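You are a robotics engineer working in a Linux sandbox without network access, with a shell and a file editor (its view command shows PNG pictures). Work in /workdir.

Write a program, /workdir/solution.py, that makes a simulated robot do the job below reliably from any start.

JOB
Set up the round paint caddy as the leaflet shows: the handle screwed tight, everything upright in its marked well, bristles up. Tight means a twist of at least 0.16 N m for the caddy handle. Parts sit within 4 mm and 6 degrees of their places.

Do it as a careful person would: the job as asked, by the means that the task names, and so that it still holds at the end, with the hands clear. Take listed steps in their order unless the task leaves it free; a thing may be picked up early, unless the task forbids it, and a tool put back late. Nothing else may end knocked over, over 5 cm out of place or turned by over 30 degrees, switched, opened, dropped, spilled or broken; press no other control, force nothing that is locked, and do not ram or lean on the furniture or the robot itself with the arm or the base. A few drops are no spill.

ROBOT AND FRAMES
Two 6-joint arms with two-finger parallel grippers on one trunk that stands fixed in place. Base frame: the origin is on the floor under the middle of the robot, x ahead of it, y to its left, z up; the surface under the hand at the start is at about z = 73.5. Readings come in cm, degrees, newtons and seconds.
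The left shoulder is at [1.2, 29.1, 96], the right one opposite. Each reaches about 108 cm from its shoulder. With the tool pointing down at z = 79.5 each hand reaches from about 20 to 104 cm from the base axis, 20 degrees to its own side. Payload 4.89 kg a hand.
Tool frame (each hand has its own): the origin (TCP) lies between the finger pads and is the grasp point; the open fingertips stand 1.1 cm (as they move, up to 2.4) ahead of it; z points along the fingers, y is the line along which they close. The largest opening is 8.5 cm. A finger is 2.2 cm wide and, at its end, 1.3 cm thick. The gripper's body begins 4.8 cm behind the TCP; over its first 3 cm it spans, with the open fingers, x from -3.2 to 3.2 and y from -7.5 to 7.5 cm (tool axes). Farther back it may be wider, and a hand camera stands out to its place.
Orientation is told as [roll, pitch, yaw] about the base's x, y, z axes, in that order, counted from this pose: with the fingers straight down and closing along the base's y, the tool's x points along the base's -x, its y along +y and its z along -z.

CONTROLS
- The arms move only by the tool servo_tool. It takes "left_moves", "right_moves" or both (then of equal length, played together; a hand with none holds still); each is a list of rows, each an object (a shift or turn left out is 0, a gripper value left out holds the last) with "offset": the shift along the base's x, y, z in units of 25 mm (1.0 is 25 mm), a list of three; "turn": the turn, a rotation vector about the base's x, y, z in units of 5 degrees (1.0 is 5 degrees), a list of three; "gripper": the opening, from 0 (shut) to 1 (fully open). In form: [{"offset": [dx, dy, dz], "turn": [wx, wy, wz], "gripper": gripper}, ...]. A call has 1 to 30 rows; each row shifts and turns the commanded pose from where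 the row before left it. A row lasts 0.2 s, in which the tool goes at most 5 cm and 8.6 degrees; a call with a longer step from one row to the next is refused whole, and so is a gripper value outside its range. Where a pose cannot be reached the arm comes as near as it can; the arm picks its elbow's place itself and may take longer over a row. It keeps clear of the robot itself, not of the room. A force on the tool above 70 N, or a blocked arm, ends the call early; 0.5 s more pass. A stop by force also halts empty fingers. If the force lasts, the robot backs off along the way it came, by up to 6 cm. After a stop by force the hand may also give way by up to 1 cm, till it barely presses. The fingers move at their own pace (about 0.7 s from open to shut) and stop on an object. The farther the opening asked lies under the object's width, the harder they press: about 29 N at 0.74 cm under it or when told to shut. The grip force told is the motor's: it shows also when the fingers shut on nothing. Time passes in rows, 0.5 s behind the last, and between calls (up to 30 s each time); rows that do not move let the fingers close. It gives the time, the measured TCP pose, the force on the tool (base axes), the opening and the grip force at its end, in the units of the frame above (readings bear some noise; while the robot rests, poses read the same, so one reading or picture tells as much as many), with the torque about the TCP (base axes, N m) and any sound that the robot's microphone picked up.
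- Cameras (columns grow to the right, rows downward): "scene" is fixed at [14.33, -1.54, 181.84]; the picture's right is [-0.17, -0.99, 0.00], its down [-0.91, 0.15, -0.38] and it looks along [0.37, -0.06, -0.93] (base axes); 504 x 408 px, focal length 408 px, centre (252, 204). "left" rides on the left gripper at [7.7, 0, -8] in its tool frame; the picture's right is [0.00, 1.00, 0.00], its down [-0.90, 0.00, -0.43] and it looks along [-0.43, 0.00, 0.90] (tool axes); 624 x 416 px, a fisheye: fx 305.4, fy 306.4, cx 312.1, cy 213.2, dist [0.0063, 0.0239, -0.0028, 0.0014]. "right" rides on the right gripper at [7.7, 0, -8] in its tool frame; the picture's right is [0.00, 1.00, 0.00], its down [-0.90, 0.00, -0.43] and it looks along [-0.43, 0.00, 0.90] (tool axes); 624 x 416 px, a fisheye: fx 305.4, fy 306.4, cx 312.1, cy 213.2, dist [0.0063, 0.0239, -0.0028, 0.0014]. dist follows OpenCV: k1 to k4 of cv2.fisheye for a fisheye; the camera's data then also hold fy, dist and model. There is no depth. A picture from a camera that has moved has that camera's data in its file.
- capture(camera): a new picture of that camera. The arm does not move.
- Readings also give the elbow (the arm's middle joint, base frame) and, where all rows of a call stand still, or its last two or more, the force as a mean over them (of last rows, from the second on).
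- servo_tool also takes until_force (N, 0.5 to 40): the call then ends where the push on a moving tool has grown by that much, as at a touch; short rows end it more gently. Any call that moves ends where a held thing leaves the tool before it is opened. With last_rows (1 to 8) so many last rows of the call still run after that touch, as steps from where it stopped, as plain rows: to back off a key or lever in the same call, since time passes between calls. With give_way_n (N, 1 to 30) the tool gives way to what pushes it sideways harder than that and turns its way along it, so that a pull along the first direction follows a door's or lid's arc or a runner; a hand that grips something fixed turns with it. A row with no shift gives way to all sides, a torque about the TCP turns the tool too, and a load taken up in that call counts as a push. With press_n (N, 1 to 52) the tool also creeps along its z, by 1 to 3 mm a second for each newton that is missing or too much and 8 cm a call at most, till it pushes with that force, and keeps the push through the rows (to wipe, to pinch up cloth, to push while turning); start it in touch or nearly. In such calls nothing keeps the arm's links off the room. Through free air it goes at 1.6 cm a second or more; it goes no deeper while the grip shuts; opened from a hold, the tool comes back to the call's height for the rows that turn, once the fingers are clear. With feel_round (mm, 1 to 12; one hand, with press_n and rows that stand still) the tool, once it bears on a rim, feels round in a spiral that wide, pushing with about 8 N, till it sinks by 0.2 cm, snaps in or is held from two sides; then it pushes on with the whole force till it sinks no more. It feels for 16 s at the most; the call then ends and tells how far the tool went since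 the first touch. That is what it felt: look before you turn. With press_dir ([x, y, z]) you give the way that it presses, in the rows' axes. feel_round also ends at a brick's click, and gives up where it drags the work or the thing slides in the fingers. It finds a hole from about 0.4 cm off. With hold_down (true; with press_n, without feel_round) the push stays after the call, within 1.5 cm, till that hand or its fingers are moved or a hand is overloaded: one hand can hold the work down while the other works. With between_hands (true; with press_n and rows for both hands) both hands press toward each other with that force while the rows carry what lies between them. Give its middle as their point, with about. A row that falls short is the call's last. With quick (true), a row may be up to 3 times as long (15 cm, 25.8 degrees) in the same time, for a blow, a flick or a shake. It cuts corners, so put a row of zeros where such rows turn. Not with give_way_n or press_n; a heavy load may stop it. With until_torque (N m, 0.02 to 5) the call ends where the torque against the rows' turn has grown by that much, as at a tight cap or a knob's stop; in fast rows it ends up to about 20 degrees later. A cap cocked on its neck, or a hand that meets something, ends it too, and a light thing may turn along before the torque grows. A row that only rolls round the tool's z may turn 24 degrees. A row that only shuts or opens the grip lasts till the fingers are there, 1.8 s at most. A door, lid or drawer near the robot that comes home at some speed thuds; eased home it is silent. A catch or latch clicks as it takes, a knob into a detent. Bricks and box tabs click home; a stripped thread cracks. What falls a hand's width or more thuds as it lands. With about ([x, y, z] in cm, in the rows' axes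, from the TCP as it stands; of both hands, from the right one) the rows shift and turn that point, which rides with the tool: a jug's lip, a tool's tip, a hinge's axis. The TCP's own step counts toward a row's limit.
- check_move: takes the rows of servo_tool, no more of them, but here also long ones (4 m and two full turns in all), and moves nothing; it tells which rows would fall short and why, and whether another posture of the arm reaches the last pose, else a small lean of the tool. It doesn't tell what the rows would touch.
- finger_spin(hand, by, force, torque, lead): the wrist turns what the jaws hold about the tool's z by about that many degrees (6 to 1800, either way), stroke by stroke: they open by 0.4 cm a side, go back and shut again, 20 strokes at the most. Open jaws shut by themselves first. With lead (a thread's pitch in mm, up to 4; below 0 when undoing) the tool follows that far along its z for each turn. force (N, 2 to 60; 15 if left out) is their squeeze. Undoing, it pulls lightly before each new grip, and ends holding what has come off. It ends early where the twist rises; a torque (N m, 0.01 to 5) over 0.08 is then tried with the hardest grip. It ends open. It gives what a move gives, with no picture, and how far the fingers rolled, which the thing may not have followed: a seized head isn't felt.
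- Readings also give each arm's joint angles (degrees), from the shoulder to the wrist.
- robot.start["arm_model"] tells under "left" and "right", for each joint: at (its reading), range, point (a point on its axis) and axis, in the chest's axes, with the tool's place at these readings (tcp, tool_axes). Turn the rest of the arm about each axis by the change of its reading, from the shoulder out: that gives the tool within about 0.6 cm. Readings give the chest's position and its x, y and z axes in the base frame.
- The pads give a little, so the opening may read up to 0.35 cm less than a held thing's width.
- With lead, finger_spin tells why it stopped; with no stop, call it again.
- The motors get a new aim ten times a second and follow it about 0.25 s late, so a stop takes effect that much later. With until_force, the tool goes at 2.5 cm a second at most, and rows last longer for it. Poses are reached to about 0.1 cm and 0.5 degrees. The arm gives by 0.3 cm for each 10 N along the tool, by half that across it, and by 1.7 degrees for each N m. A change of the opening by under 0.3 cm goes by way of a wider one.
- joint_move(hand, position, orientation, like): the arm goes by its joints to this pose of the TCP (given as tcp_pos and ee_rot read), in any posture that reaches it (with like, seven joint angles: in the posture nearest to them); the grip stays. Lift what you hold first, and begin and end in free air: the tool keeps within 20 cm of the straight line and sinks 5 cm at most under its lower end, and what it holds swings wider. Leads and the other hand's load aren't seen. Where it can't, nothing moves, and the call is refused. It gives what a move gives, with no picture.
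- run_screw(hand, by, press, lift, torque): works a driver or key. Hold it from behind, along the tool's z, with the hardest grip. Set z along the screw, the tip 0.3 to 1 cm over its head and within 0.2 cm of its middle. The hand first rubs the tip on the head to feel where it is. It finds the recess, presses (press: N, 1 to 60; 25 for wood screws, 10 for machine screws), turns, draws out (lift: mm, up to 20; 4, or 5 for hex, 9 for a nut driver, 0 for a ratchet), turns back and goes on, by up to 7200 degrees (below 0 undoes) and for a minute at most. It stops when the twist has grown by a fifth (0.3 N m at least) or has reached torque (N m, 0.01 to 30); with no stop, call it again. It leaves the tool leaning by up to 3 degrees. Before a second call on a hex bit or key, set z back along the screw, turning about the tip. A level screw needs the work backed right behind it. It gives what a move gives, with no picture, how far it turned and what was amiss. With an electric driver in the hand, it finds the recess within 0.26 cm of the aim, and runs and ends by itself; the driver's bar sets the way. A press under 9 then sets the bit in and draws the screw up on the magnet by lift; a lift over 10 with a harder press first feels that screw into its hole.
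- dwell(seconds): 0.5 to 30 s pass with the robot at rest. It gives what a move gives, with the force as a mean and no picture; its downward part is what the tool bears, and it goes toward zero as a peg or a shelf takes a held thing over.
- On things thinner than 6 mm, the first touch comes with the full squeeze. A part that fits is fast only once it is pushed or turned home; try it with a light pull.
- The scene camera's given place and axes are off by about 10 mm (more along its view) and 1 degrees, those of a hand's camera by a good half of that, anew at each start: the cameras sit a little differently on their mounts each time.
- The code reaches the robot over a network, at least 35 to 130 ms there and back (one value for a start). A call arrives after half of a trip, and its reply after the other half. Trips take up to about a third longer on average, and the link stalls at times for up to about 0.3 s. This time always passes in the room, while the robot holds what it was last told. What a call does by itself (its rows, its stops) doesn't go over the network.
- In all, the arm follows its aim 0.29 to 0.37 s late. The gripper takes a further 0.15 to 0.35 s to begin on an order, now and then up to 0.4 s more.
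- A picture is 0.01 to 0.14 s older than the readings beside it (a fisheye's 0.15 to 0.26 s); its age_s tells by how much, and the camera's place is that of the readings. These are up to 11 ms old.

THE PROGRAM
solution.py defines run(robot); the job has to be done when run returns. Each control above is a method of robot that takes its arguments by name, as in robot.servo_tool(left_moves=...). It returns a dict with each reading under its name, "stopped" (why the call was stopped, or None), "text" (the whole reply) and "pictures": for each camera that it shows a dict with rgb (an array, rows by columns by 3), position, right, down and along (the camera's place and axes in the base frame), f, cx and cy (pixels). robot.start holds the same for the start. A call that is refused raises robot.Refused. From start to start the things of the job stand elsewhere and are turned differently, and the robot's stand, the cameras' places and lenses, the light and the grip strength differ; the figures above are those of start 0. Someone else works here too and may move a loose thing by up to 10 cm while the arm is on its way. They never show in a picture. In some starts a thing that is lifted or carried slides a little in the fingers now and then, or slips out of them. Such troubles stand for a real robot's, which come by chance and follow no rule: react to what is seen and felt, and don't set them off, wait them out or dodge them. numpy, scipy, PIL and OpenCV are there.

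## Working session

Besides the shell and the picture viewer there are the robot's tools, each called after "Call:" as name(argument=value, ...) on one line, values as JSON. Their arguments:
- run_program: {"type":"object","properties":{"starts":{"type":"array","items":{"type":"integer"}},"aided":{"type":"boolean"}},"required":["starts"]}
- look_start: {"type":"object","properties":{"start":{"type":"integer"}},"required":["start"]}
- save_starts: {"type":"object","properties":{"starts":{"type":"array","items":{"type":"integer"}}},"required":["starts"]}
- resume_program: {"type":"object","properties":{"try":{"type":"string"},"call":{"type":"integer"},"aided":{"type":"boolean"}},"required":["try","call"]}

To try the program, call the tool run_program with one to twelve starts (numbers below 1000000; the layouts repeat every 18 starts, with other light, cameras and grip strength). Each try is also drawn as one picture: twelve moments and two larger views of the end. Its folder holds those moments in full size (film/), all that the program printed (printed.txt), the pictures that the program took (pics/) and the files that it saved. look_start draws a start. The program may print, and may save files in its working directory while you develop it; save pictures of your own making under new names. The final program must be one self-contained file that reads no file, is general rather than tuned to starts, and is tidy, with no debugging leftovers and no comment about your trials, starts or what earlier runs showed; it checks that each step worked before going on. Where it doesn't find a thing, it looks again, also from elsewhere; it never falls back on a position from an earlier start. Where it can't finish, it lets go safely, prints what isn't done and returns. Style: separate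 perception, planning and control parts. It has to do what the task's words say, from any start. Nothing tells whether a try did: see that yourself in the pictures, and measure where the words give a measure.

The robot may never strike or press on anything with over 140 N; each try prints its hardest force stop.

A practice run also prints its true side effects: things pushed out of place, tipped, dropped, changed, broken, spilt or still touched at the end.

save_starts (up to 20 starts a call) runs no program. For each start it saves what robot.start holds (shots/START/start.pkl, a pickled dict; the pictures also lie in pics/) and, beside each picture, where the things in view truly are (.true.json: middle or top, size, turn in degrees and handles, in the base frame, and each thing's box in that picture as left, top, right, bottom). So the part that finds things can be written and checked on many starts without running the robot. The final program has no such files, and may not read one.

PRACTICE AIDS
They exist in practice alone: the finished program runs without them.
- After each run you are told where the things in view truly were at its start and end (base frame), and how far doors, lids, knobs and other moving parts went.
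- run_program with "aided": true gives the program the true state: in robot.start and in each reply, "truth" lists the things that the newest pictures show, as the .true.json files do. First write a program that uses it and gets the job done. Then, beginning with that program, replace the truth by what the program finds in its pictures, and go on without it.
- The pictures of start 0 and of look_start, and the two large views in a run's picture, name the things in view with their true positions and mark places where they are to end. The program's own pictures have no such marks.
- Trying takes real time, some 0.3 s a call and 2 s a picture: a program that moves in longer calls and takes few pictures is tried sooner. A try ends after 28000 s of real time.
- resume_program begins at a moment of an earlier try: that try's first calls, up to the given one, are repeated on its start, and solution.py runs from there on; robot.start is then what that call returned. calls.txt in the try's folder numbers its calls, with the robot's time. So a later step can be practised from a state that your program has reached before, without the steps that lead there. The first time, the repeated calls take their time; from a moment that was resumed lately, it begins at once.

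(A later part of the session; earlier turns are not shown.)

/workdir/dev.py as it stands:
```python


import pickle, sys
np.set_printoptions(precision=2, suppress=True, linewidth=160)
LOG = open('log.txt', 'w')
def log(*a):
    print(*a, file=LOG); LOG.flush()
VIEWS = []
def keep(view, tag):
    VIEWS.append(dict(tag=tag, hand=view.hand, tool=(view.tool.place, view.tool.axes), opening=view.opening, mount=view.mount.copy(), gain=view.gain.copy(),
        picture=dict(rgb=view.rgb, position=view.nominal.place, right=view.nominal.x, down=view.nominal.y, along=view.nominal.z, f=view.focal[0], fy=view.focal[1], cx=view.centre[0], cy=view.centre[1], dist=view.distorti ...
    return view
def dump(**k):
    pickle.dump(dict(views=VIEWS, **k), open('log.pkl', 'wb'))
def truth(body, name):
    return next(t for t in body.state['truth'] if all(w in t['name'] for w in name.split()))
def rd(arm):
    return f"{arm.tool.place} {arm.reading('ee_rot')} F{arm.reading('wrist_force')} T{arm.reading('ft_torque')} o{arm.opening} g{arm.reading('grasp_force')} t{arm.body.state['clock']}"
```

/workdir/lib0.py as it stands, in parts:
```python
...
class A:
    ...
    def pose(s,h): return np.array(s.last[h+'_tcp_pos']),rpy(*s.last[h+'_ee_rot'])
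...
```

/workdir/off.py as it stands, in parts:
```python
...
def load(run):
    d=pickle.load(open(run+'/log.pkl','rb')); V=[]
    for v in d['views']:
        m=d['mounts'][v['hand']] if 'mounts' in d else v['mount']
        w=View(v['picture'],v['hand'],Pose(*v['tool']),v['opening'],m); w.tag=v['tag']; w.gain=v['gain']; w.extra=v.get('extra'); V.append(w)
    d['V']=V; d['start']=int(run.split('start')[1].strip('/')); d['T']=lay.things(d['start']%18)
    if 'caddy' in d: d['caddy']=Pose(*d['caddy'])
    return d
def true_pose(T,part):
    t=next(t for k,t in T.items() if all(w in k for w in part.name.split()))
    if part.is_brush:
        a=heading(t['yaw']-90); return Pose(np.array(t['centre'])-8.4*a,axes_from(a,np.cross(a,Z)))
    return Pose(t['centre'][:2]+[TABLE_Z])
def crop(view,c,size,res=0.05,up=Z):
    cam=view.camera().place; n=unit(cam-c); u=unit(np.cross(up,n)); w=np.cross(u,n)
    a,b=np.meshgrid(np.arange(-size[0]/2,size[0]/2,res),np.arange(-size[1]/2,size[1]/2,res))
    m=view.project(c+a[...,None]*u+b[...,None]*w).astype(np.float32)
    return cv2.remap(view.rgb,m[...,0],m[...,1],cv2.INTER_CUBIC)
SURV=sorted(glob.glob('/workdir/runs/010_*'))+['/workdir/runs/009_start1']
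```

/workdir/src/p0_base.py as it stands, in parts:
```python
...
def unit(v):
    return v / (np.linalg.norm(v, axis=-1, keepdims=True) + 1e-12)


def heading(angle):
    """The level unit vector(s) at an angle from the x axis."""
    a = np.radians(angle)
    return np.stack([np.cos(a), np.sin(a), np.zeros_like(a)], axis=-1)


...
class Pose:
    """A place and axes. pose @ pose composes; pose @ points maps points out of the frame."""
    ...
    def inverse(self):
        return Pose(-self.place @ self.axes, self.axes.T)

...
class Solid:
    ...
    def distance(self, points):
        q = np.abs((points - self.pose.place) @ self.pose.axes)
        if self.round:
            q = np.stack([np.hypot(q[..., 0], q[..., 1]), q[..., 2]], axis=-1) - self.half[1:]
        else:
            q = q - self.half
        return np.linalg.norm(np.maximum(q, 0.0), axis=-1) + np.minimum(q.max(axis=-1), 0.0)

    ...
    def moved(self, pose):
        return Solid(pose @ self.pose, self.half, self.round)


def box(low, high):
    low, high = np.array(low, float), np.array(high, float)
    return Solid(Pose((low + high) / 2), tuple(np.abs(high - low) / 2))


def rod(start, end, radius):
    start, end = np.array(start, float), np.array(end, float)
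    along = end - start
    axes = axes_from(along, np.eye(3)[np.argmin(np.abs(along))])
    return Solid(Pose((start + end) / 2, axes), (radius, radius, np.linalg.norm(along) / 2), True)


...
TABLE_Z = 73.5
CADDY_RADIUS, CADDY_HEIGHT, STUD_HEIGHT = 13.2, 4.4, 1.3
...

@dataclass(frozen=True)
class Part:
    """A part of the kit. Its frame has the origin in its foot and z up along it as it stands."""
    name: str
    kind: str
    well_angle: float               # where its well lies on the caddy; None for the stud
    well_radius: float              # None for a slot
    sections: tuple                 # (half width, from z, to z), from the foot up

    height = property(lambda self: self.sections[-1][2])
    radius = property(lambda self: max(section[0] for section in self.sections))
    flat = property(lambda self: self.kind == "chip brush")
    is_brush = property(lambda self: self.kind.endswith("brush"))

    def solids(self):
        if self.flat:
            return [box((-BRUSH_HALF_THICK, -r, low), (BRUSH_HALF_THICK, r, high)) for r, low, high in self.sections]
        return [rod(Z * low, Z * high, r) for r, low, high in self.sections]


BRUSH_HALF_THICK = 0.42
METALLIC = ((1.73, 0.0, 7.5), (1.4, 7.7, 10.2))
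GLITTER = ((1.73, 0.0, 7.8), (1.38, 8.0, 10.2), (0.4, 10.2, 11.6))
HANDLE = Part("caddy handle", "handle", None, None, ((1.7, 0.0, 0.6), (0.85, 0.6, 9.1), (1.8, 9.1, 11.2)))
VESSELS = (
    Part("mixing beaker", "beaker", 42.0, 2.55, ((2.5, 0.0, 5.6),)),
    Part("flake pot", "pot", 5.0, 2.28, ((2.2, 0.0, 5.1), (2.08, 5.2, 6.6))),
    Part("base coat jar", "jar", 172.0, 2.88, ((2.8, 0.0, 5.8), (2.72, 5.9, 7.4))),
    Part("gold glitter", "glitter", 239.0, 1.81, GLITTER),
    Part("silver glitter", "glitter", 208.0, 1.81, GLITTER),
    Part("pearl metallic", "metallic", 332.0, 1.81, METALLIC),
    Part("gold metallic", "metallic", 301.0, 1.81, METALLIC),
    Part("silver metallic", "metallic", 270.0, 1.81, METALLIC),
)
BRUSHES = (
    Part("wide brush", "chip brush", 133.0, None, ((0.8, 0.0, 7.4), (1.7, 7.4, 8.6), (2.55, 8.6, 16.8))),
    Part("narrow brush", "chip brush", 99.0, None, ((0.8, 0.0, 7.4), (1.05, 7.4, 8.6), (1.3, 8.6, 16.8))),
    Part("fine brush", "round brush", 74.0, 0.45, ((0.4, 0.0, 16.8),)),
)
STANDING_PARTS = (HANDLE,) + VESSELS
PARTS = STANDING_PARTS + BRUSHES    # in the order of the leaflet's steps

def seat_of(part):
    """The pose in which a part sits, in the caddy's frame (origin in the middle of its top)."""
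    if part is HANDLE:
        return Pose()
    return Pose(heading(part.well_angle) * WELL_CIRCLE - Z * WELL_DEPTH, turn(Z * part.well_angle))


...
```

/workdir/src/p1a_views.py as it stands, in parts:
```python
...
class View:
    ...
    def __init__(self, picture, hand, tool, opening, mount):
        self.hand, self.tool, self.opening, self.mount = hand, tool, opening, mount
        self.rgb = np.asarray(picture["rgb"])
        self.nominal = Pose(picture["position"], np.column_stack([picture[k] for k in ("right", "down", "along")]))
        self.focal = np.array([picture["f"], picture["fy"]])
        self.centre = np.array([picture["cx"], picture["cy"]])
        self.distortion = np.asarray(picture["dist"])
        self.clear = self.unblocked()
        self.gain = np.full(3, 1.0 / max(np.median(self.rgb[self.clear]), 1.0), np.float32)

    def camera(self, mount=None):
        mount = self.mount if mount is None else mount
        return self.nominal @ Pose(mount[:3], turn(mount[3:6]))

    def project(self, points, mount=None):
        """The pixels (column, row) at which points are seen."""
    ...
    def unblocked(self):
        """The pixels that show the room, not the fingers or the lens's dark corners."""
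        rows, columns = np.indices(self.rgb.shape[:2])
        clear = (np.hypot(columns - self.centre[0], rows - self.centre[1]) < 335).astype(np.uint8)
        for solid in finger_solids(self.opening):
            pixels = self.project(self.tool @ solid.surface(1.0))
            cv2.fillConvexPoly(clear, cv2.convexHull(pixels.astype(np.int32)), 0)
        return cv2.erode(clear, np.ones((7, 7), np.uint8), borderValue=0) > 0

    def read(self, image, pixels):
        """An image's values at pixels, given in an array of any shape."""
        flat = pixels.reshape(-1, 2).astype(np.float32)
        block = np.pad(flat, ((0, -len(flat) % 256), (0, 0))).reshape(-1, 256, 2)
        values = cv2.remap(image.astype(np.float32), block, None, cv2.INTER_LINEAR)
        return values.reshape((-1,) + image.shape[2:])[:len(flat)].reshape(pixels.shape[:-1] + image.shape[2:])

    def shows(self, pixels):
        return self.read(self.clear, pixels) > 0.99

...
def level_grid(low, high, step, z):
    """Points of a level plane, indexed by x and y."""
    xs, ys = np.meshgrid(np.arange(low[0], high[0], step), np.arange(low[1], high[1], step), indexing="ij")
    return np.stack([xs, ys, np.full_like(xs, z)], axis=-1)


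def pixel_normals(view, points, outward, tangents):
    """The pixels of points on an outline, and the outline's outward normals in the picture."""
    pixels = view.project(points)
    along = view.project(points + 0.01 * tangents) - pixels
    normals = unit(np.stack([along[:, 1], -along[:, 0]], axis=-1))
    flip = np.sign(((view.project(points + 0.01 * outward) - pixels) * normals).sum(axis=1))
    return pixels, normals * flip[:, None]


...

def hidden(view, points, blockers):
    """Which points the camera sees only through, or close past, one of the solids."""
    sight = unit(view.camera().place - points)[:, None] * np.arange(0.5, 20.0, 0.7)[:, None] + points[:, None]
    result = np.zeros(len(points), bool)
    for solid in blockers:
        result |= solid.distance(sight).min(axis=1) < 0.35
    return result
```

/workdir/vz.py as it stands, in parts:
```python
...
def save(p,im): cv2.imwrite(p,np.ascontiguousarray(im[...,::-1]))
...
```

View /workdir/v/a.png

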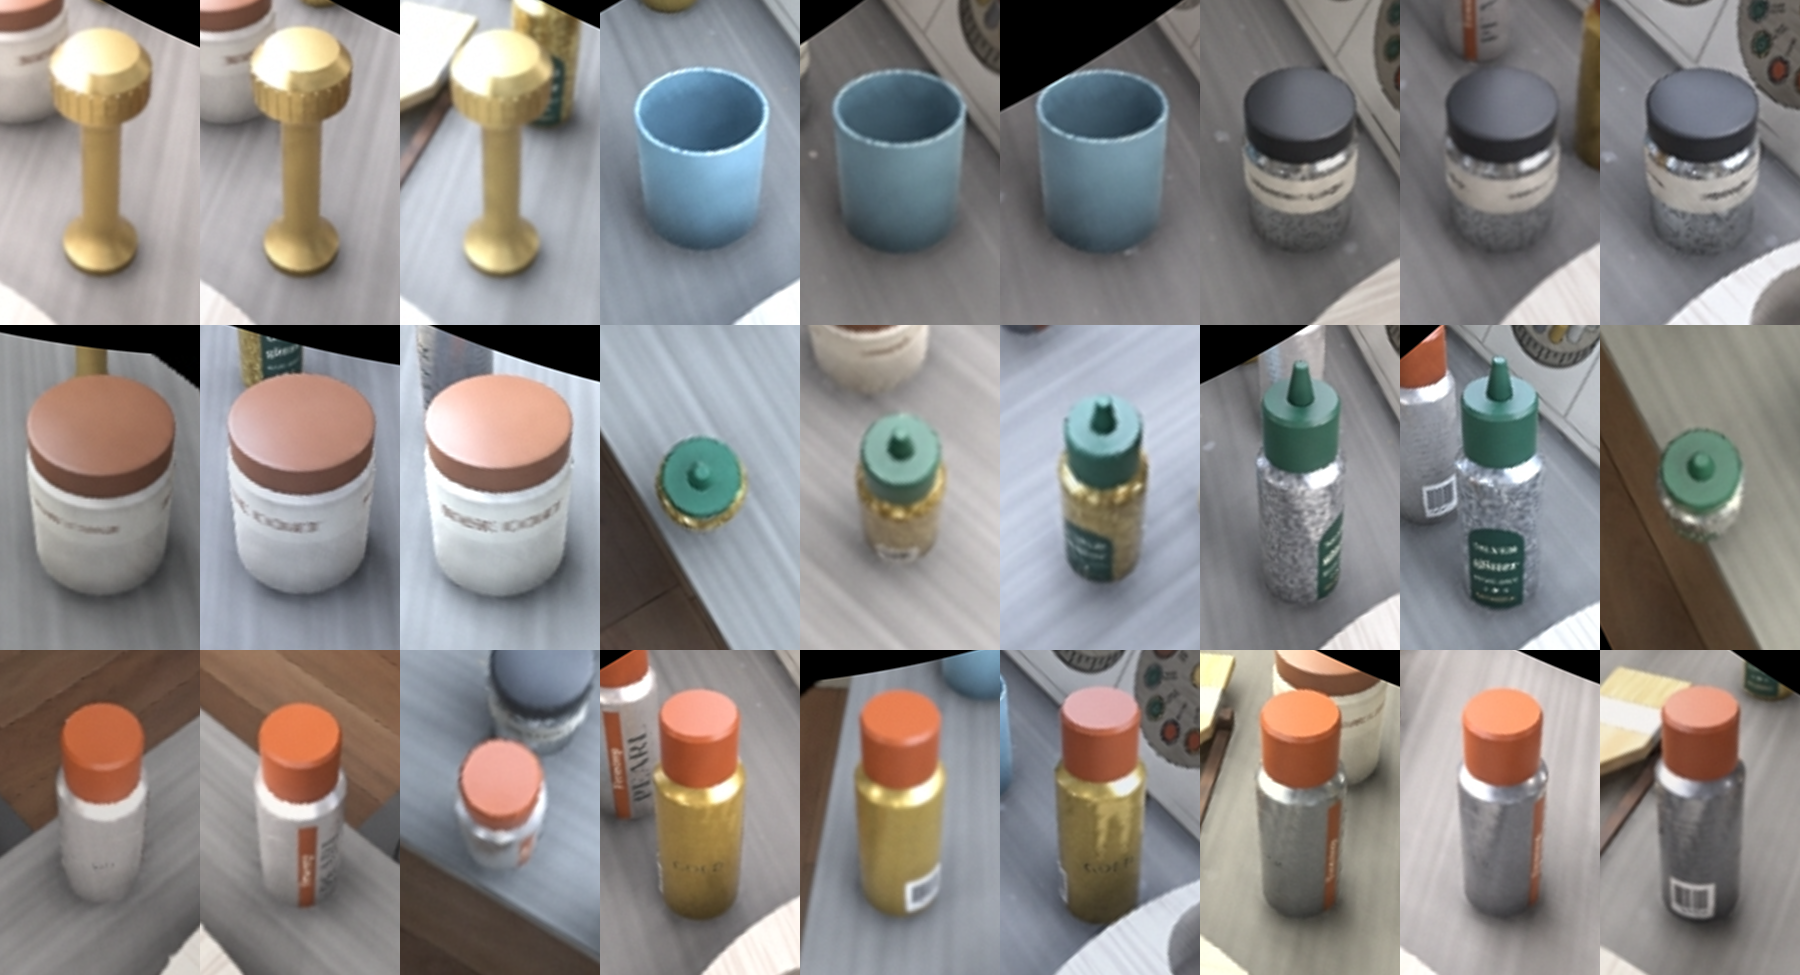

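```bash
cd /workdir && python3 - <<'E'
s=open('src/p0_base.py').read()
a=s.index('@dataclass(frozen=True)\nclass Part'); b=s.index('def seat_of(part)')
new='''@dataclass(frozen=True)
class Part:
    """A part of the kit. Its frame has the origin in its foot and z up along it as it stands;
    a flat brush is wide along its y."""
    name: str
    kind: str
    well_angle: float               # where its well lies on the caddy; None for the stud
    well_radius: float              # None for a slot
    profile: tuple                  # (half width, z, colour of the band that ends there), from the foot up

    height = property(lambda self: self.profile[-1][1])
    radius = property(lambda self: max(ring[0] for ring in self.profile))
    flat = property(lambda self: self.kind.endswith("chip brush"))
    is_brush = property(lambda self: self.kind.endswith("brush"))

    def half_width(self, z):
        return np.interp(z, [ring[1] for ring in self.profile], [ring[0] for ring in self.profile])

    def half_depth(self, z):
        return np.minimum(self.half_width(z), BRUSH_HALF_THICK) if self.flat else self.half_width(z)

    def colour_at(self, z):
        return next(colour for _, top, colour in self.profile if top >= z)

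    @lru_cache(maxsize=None)
    def solids(self):
        bands = [(max(a[0], b[0]), a[1], b[1]) for a, b in zip(self.profile, self.profile[1:]) if b[1] > a[1]]
        merged = bands[:1]
        for r, low, high in bands[1:]:
            if abs(r - merged[-1][0]) < 0.3 or merged[-1][2] - merged[-1][1] < 0.4:
                merged[-1] = (max(r, merged[-1][0]), merged[-1][1], high)
            else:
                merged.append((r, low, high))
        if self.flat:
            return [box((-BRUSH_HALF_THICK, -r, low), (BRUSH_HALF_THICK, r, high)) for r, low, high in merged]
        return [rod(Z * low, Z * high, r) for r, low, high in merged]


def bands(colour, *rings):
    return tuple((half_width, z, colour) for half_width, z in rings)


def metallic(colour):
    return (bands(colour, (1.6, 0.0), (1.73, 0.2), (1.73, 7.2), (1.4, 7.7))
            + bands("orange", (1.4, 10.08), (1.28, 10.2)))


def glitter(colour):
    return (bands(colour, (1.6, 0.0), (1.73, 0.2), (1.73, 7.4), (1.38, 8.0))
            + bands("green", (1.38, 10.1), (1.28, 10.2), (0.48, 10.21), (0.25, 11.6)))


def chip_brush(half_width):
    return (bands("wood", (0.7, 0.0), (0.8, 0.2), (0.8, 7.4), (half_width, 9.9), (half_width, 10.9))
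            + bands("steel", (half_width, 13.3)) + bands("wood", (half_width, 16.8)))


BRUSH_HALF_THICK = 0.42
HANDLE = Part("caddy handle", "handle", None, None,
              bands("brass", (1.7, 0.0), (1.7, 0.5), (0.85, 1.8), (0.8, 8.0), (1.8, 9.2), (1.8, 10.6), (1.3, 11.2)))
VESSELS = (
    Part("mixing beaker", "beaker", 42.0, 2.55, bands("blue", (2.25, 0.0), (2.38, 0.25), (2.45, 5.6))),
    Part("flake pot", "pot", 5.0, 2.28, bands("silver", (2.05, 0.0), (2.2, 0.3), (2.2, 4.7), (2.05, 5.2))
         + bands("black", (2.08, 5.25), (2.08, 6.48), (1.96, 6.6))),
    Part("base coat jar", "jar", 172.0, 2.88, bands("pearl", (2.6, 0.0), (2.8, 0.35), (2.8, 5.3), (2.65, 5.9))
         + bands("clay", (2.72, 5.95), (2.72, 7.28), (2.6, 7.4))),
    Part("gold glitter", "glitter", 239.0, 1.81, glitter("gold")),
    Part("silver glitter", "glitter", 208.0, 1.81, glitter("silver")),
    Part("pearl metallic", "metallic", 332.0, 1.81, metallic("pearl")),
    Part("gold metallic", "metallic", 301.0, 1.81, metallic("gold")),
    Part("silver metallic", "metallic", 270.0, 1.81, metallic("silver")),
)
BRUSHES = (
    Part("wide brush", "wide chip brush", 133.0, None, chip_brush(2.55)),
    Part("narrow brush", "narrow chip brush", 99.0, None, chip_brush(1.3)),
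    Part("fine brush", "round brush", 74.0, 0.45, bands("amber", (0.28, 0.0), (0.4, 1.5), (0.4, 12.7))
         + bands("steel", (0.3, 15.0)) + bands("hair", (0.25, 15.8), (0.05, 16.8))),
)
PARTS = (HANDLE,) + VESSELS + BRUSHES    # in the order of the leaflet's steps


'''
open('src/p0_base.py','w').write(s[:a]+new+s[b:])
E
cat > src/p1b_table.py <<'E'


# ======================================================================================
# Perception: the table
# ======================================================================================

def find_corner(views, caddy):
    """The table's front left corner: where its grey top ends against the brown floor.
    Gives the corner and the weaker of the two edges' contrasts."""
    step = 0.25
    grid = level_grid(caddy.place[:2] - (42.0, 30.0), caddy.place[:2] + (8.0, 85.0), step, TABLE_Z)
    browns = []
    for view in views:
        pixels = view.project(grid)
        colours = np.log(view.read(view.rgb, pixels) + 4.0)
        brown, seen = colours[..., 0] - colours[..., 2], view.shows(pixels)
        browns.append(np.where(seen, brown, np.nan))

    def edge(window, axis, sign):
        slopes = np.concatenate([np.diff(brown[window], axis=axis) for brown in browns], axis=1 - axis)
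        seen = np.isfinite(slopes).sum(axis=1 - axis)
        mean = np.nansum(np.clip(sign * slopes, -0.15, 0.15), axis=1 - axis) / np.maximum(seen, 30)
        contrast = ndimage.uniform_filter1d(mean, 5) * 5
        return int(np.argmax(contrast)), float(contrast.max())

    front, front_contrast = edge(np.s_[:120, :300], 0, -1.0)
    left, left_contrast = edge(np.s_[front + 6:front + 70, 280:], 1, 1.0)
    return Pose(grid[front, 280 + left] + (step / 2, step / 2, 0.0)), min(front_contrast, left_contrast)


def table_points(corner, caddy, step):
    """Points of the table's top that the furniture and the caddy leave bare."""
    points = corner @ level_grid((1.5, -105.0), (37.0, -1.5), step, 0.0).reshape(-1, 3)
    local = points - corner.place
    bare = (local[:, 0] < 22.5) | (local[:, 1] < -48.0)
    return points[bare & (np.linalg.norm((points - caddy.place)[:, :2], axis=1) > CADDY_RADIUS + 2.0)]


def table_colour(view, points, blockers):
    """The colour in which the view shows the table at these points, or None if it shows too little of it."""
    pixels = view.project(points)
    seen = view.shows(pixels) & (np.linalg.norm(points - view.camera().place, axis=1) < 65.0)
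    seen[seen] = ~hidden(view, points[seen], blockers)
    return np.median(view.read(view.rgb, pixels[seen]), axis=0) if seen.sum() >= 25 else None
E
cat > src/p1c_parts.py <<'E'


# ======================================================================================
# Perception: the parts
# ======================================================================================

class Mesh:
    """A part's surface as rings of small faces."""

    def __init__(self, part):
        self.part = part
        rings, colours = [(0.0, 0.0)], []
        for half_width, z, colour in part.profile + ((0.0, part.height, part.profile[-1][2]),):
            count = int(np.ceil(np.hypot(half_width - rings[-1][0], z - rings[-1][1]) / 0.45))
            rings += [tuple(ring) for ring in np.linspace(rings[-1], (half_width, z), count + 1)[1:]]
            colours += [colour] * count
        widths, heights = np.array(rings).T
        around = heading(np.arange(0, 360, 11.25 if part.radius > 0.5 else 30.0))
        depths = widths
        if part.flat:
            around = np.array([(x, y, 0.0) for x, y in [(1, k) for k in np.linspace(-1, 1, 9)]])
            around, depths = np.vstack([around, -around]), np.minimum(widths * 10.0, BRUSH_HALF_THICK)
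            widths = np.maximum(widths, part.half_width(heights) * (widths == 0))
        self.corners = around * np.column_stack([depths, widths, 0 * widths])[:, None] + heights[:, None, None] * Z
        following = np.roll(self.corners, -1, axis=1)
        self.middles = (self.corners[:-1] + self.corners[1:] + following[:-1] + following[1:]) / 4
        self.normals = unit(np.cross(following[1:] - self.corners[:-1], self.corners[1:] - following[:-1]))
        self.colours = np.array(colours)

    def covers(self, points, eye):
        """Which of its own points the part hides from an eye; all in the part's frame."""
        sight = points[:, None] + unit(eye - points)[:, None] * np.arange(0.4, 13.0, 0.5)[:, None]
        z = sight[..., 2]
        x, y = np.abs(sight[..., 0]) / self.part.half_depth(z), np.abs(sight[..., 1]) / self.part.half_width(z)
        size = np.maximum(x, y) if self.part.flat else np.hypot(x, y)
        return ((size < 0.94) & (z > 0.05) & (z < self.part.height - 0.05)).any(axis=1)

    def facing(self, eye):
        return (unit(eye - self.middles) * self.normals).sum(axis=-1)

    def outline(self, eye):
        """Points of the silhouette and of borders between colours, with their tangents and outward directions."""
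        front, corners = self.facing(eye) > 0, self.corners
        following = np.roll(corners, -1, axis=1)
        upright = front != np.roll(front, 1, axis=1)
        level = (front[:-1] != front[1:]) | (front[1:] & (self.colours[:-1] != self.colours[1:])[:, None])
        starts = np.vstack([corners[:-1][upright], corners[1:-1][level]])
        ends = np.vstack([corners[1:][upright], following[1:-1][level]])
        inner = np.vstack([np.where(front[..., None], self.middles, np.roll(self.middles, 1, axis=1))[upright],
                           np.where(front[1:, :, None], self.middles[1:], self.middles[:-1])[level]])
        points = (starts + ends) / 2
        seen = ~self.covers(points, eye) & (np.linalg.norm(ends - starts, axis=1) > 0.05)
        return points[seen], unit(ends - starts)[seen], unit(points - inner)[seen]


@lru_cache(maxsize=None)
def mesh_of(part):
    return Mesh(part)


def surface_colours(view, part, pose, blockers=()):
    """The colours that a view shows on a part's surface, with the names and heights of those places."""
    mesh, eye = mesh_of(part), pose.inverse() @ view.camera().place
    front = mesh.facing(eye) > 0.35
    points, names = mesh.middles[front], np.broadcast_to(mesh.colours[:, None], front.shape)[front]
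    pixels = view.project(pose @ points)
    seen = view.shows(pixels) & ~mesh.covers(points, eye)
    seen[seen] = ~hidden(view, pose @ points[seen], blockers)
    return view.colours(pixels[seen]), names[seen], points[seen, 2]
E
python3 - <<'E'
s=open('src/p1a_views.py').read()
a=s.index('def hidden(')
s=s[:a].rstrip()+'\n'
s=s.replace('''def pixel_normals(''','''def hidden(view, points, blockers):
    """Which points the camera sees only through, or close past, one of the solids."""
    result, eye = np.zeros(len(points), bool), view.camera().place
    rays = unit(eye - points)
    for solid in blockers:
        to_solid, size = solid.pose.place - points, np.linalg.norm(solid.half) + 0.4
        near = (np.linalg.norm(np.cross(to_solid, rays), axis=1) < size) & ((to_solid * rays).sum(axis=1) > -size)
        if near.any():
            sight = points[near, None] + rays[near, None] * np.arange(0.5, 24.0, 0.7)[:, None]
            result[near] |= solid.distance(sight).min(axis=1) < 0.3
    return result


def pixel_normals(''')
open('src/p1a_views.py','w').write(s)
E
cat >> off.py <<'E'
def prep(d):
    d['corner'],d['contrast']=find_corner([v for v in d['V'][:7]],d['caddy'])
    pts=table_points(d['corner'],d['caddy'],1.5); bl=[rod(d['caddy'].place,d['caddy'].place-4.4*Z,13.2)]
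    for v in d['V']:
        c=table_colour(v,pts,bl)
        if c is not None: v.gain=(1/c).astype(np.float32)
        else: v.gain=last
        last=v.gain
    d['P']={p:true_pose(d['T'],p) for p in PARTS}
    return d
def blockers_of(d,but=None):
    return [rod(d['caddy'].place,d['caddy'].place-4.4*Z,13.2)]+[s.moved(P) for p,P in d['P'].items() if p is not but for s in p.solids()]
E
python3 - <<'E'
exec(open('off.py').read())
import time
S={}
for r in SURV:
    t=time.time(); d=prep(load(r)); print(d['start'],d['corner'].place,round(d['contrast'],2),(d['corner'].place-d['caddy'].place)[:2],round(time.time()-t,1))
    for p in PARTS:
        for v in d['V'][:13]:
            c,n,z=surface_colours(v,p,d['P'][p],blockers_of(d,p))
            for k in set(n): S.setdefault((k,p.name),[]).append(c[n==k][::3])
pickle.dump(S,open('v/col.pkl','wb'))
ims=[]
for k in sorted(S):
    c=np.vstack(S[k]); l=np.log(c+0.03); u=l[:,0]-l[:,1]; w=l[:,2]-l[:,1]; L=l.mean(1)
    H=np.histogram2d(w,u,bins=100,range=[[-1.3,.7],[-1,1]])[0]; H2=np.histogram2d(np.hypot(u,w),L,bins=100,range=[[0,1.6],[-1.5,1]])[0]
    im=np.hstack([np.log1p(h)/np.log1p(h.max())*255 for h in (H[::-1],H2[::-1])]).astype(np.uint8); im=cv2.resize(cv2.applyColorMap(im,cv2.COLORMAP_INFERNO)[...,::-1],None,fx=1.8,fy=1.8)
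    cv2.line(im,(90,0),(90,180),(0,120,0));cv2.line(im,(0,63),(180,63),(0,120,0));cv2.line(im,(288,0),(288,180),(0,120,0))
    cv2.putText(im,' '.join(k),(3,12),0,.45,(255,255,255)); ims.append(im)
vz.save('v/a.png',vz.grid(ims,5))
E
```

```text
108 [40.33 55.85 73.5 ] 0.21 [-18.12  61.88] 0.3Traceback (most recent call last):
  File "<stdin>", line 8, in <module>
  File "src", line 586, in surface_colours
  File "src", line 344, in colours
  File "src", line 336, in read
cv2.error: OpenCV(4.12.0) /io/opencv/modules/imgproc/src/imgwarp.cpp:1703: error: (-215:Assertion failed) !_map1.empty() in function 'remap'
```

View /workdir/v/a.png

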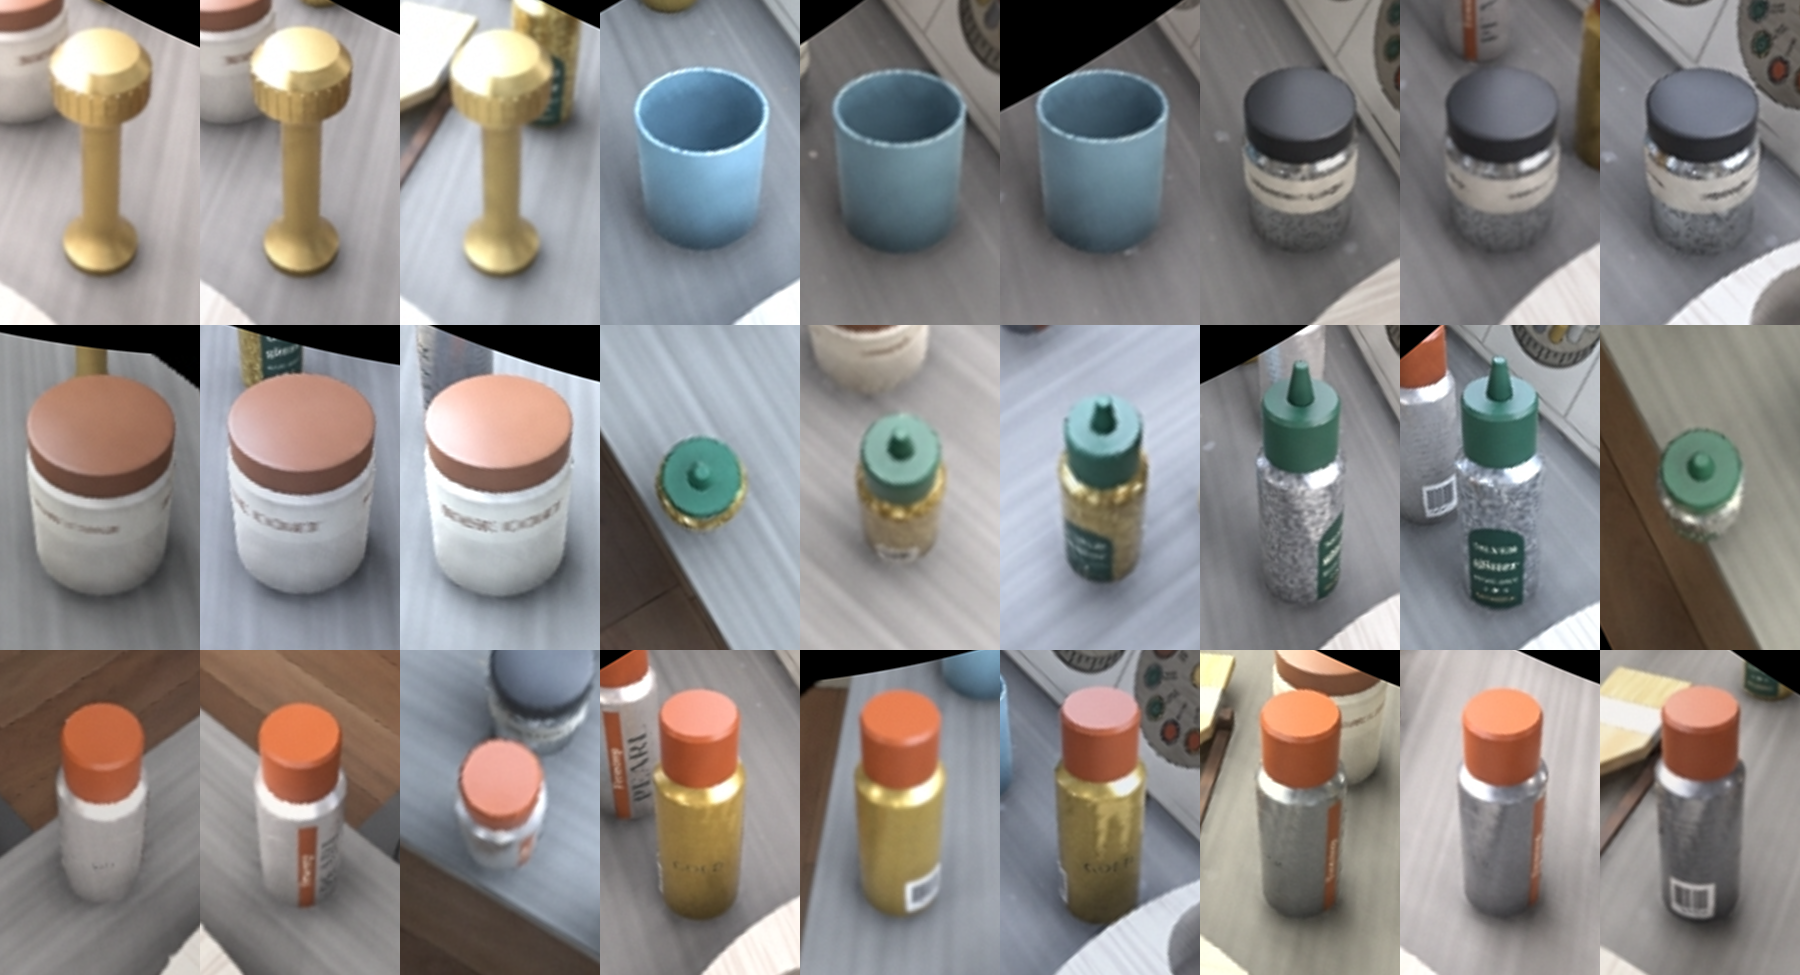

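```bash
cd /workdir && python3 - <<'E'
s=open('src/p1a_views.py').read()
s=s.replace('''((0, -len(flat) % 256), (0, 0)))''','''((0, 256 - len(flat) % 256), (0, 0)))''')
s=s.replace('''cv2.remap(image.astype(np.float32), block''','''cv2.remap(image, block''')
s=s.replace('''self.rgb = np.asarray(picture["rgb"])''','''self.rgb = np.asarray(picture["rgb"], np.float32)''')
s=s.replace('''np.median(self.rgb[self.clear])''','''np.median(self.rgb[self.clear > 0])''')
s=s.replace('''borderValue=0) > 0''','''borderValue=0).astype(np.float32)''')
open('src/p1a_views.py','w').write(s)
s=open('off.py').read()
s=s.replace("cv2.remap(view.rgb,","cv2.remap(view.rgb.astype(np.uint8),")
open('off.py','w').write(s)
s=open('dev.py').read()
s=s.replace("rgb=view.rgb,","rgb=view.rgb.astype(np.uint8),")
open('dev.py','w').write(s)
E
cat > t.py <<'E'
exec(open('off.py').read())
import time
S={}
for r in SURV:
    t=time.time(); d=prep(load(r)); print(d['start'],d['corner'].place,round(d['contrast'],2),(d['corner'].place-d['caddy'].place)[:2],round(time.time()-t,1))
    for p in PARTS:
        for v in d['V'][:13]:
            c,n,z=surface_colours(v,p,d['P'][p],blockers_of(d,p))
            for k in set(n): S.setdefault((k,p.name),[]).append(c[n==k][::3])
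pickle.dump(S,open('v/col.pkl','wb'))
ims=[]
for k in sorted(S):
    c=np.vstack(S[k]); l=np.log(c+0.03); u=l[:,0]-l[:,1]; w=l[:,2]-l[:,1]; L=l.mean(1)
    H=np.histogram2d(w,u,bins=100,range=[[-1.3,.7],[-1,1]])[0]; H2=np.histogram2d(np.hypot(u,w),L,bins=100,range=[[0,1.6],[-1.5,1]])[0]
    im=np.hstack([np.log1p(h)/np.log1p(h.max())*255 for h in (H[::-1],H2[::-1])]).astype(np.uint8); im=cv2.resize(cv2.applyColorMap(im,cv2.COLORMAP_INFERNO)[...,::-1],None,fx=1.8,fy=1.8)
    cv2.line(im,(90,0),(90,180),(0,120,0));cv2.line(im,(0,63),(180,63),(0,120,0));cv2.line(im,(288,0),(288,180),(0,120,0))
    cv2.putText(im,' '.join(k),(3,12),0,.45,(255,255,255)); ims.append(im)
vz.save('v/a.png',vz.grid(ims,5))
E
python3 t.py
```

```text
108 [40.33 55.85 73.5 ] 0.21 [-18.12  61.88] 0.3
110 [55.19 60.82 73.5 ] 0.25 [-16.88  61.13] 0.3
112 [60.43 50.97 73.5 ] 0.31 [-21.62  59.88] 0.3
114 [45.26 65.72 73.5 ] 0.21 [-15.88  61.12] 0.3
115 [50.41 50.98 73.5 ] 0.23 [-18.12  61.88] 0.3
117 [60.32 60.9  73.5 ] 0.21 [-22.62  62.38] 0.3
118 [45.51 65.84 73.5 ] 0.28 [-20.12  61.38] 0.3
119 [40.4  65.79 73.5 ] 0.27 [-22.88  61.62] 0.3
120 [45.43 70.67 73.5 ] 0.23 [-20.62  61.38] 0.3
121 [55.53 55.81 73.5 ] 0.27 [-20.12  60.62] 0.3
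123 [60.36 55.57 73.5 ] 0.24 [-18.12  61.62] 0.3
124 [45.29 65.91 73.5 ] 0.22 [-16.88  62.12] 0.3
1 [50.29 70.76 73.5 ] 0.3 [-19.62  60.62] 1.2
```

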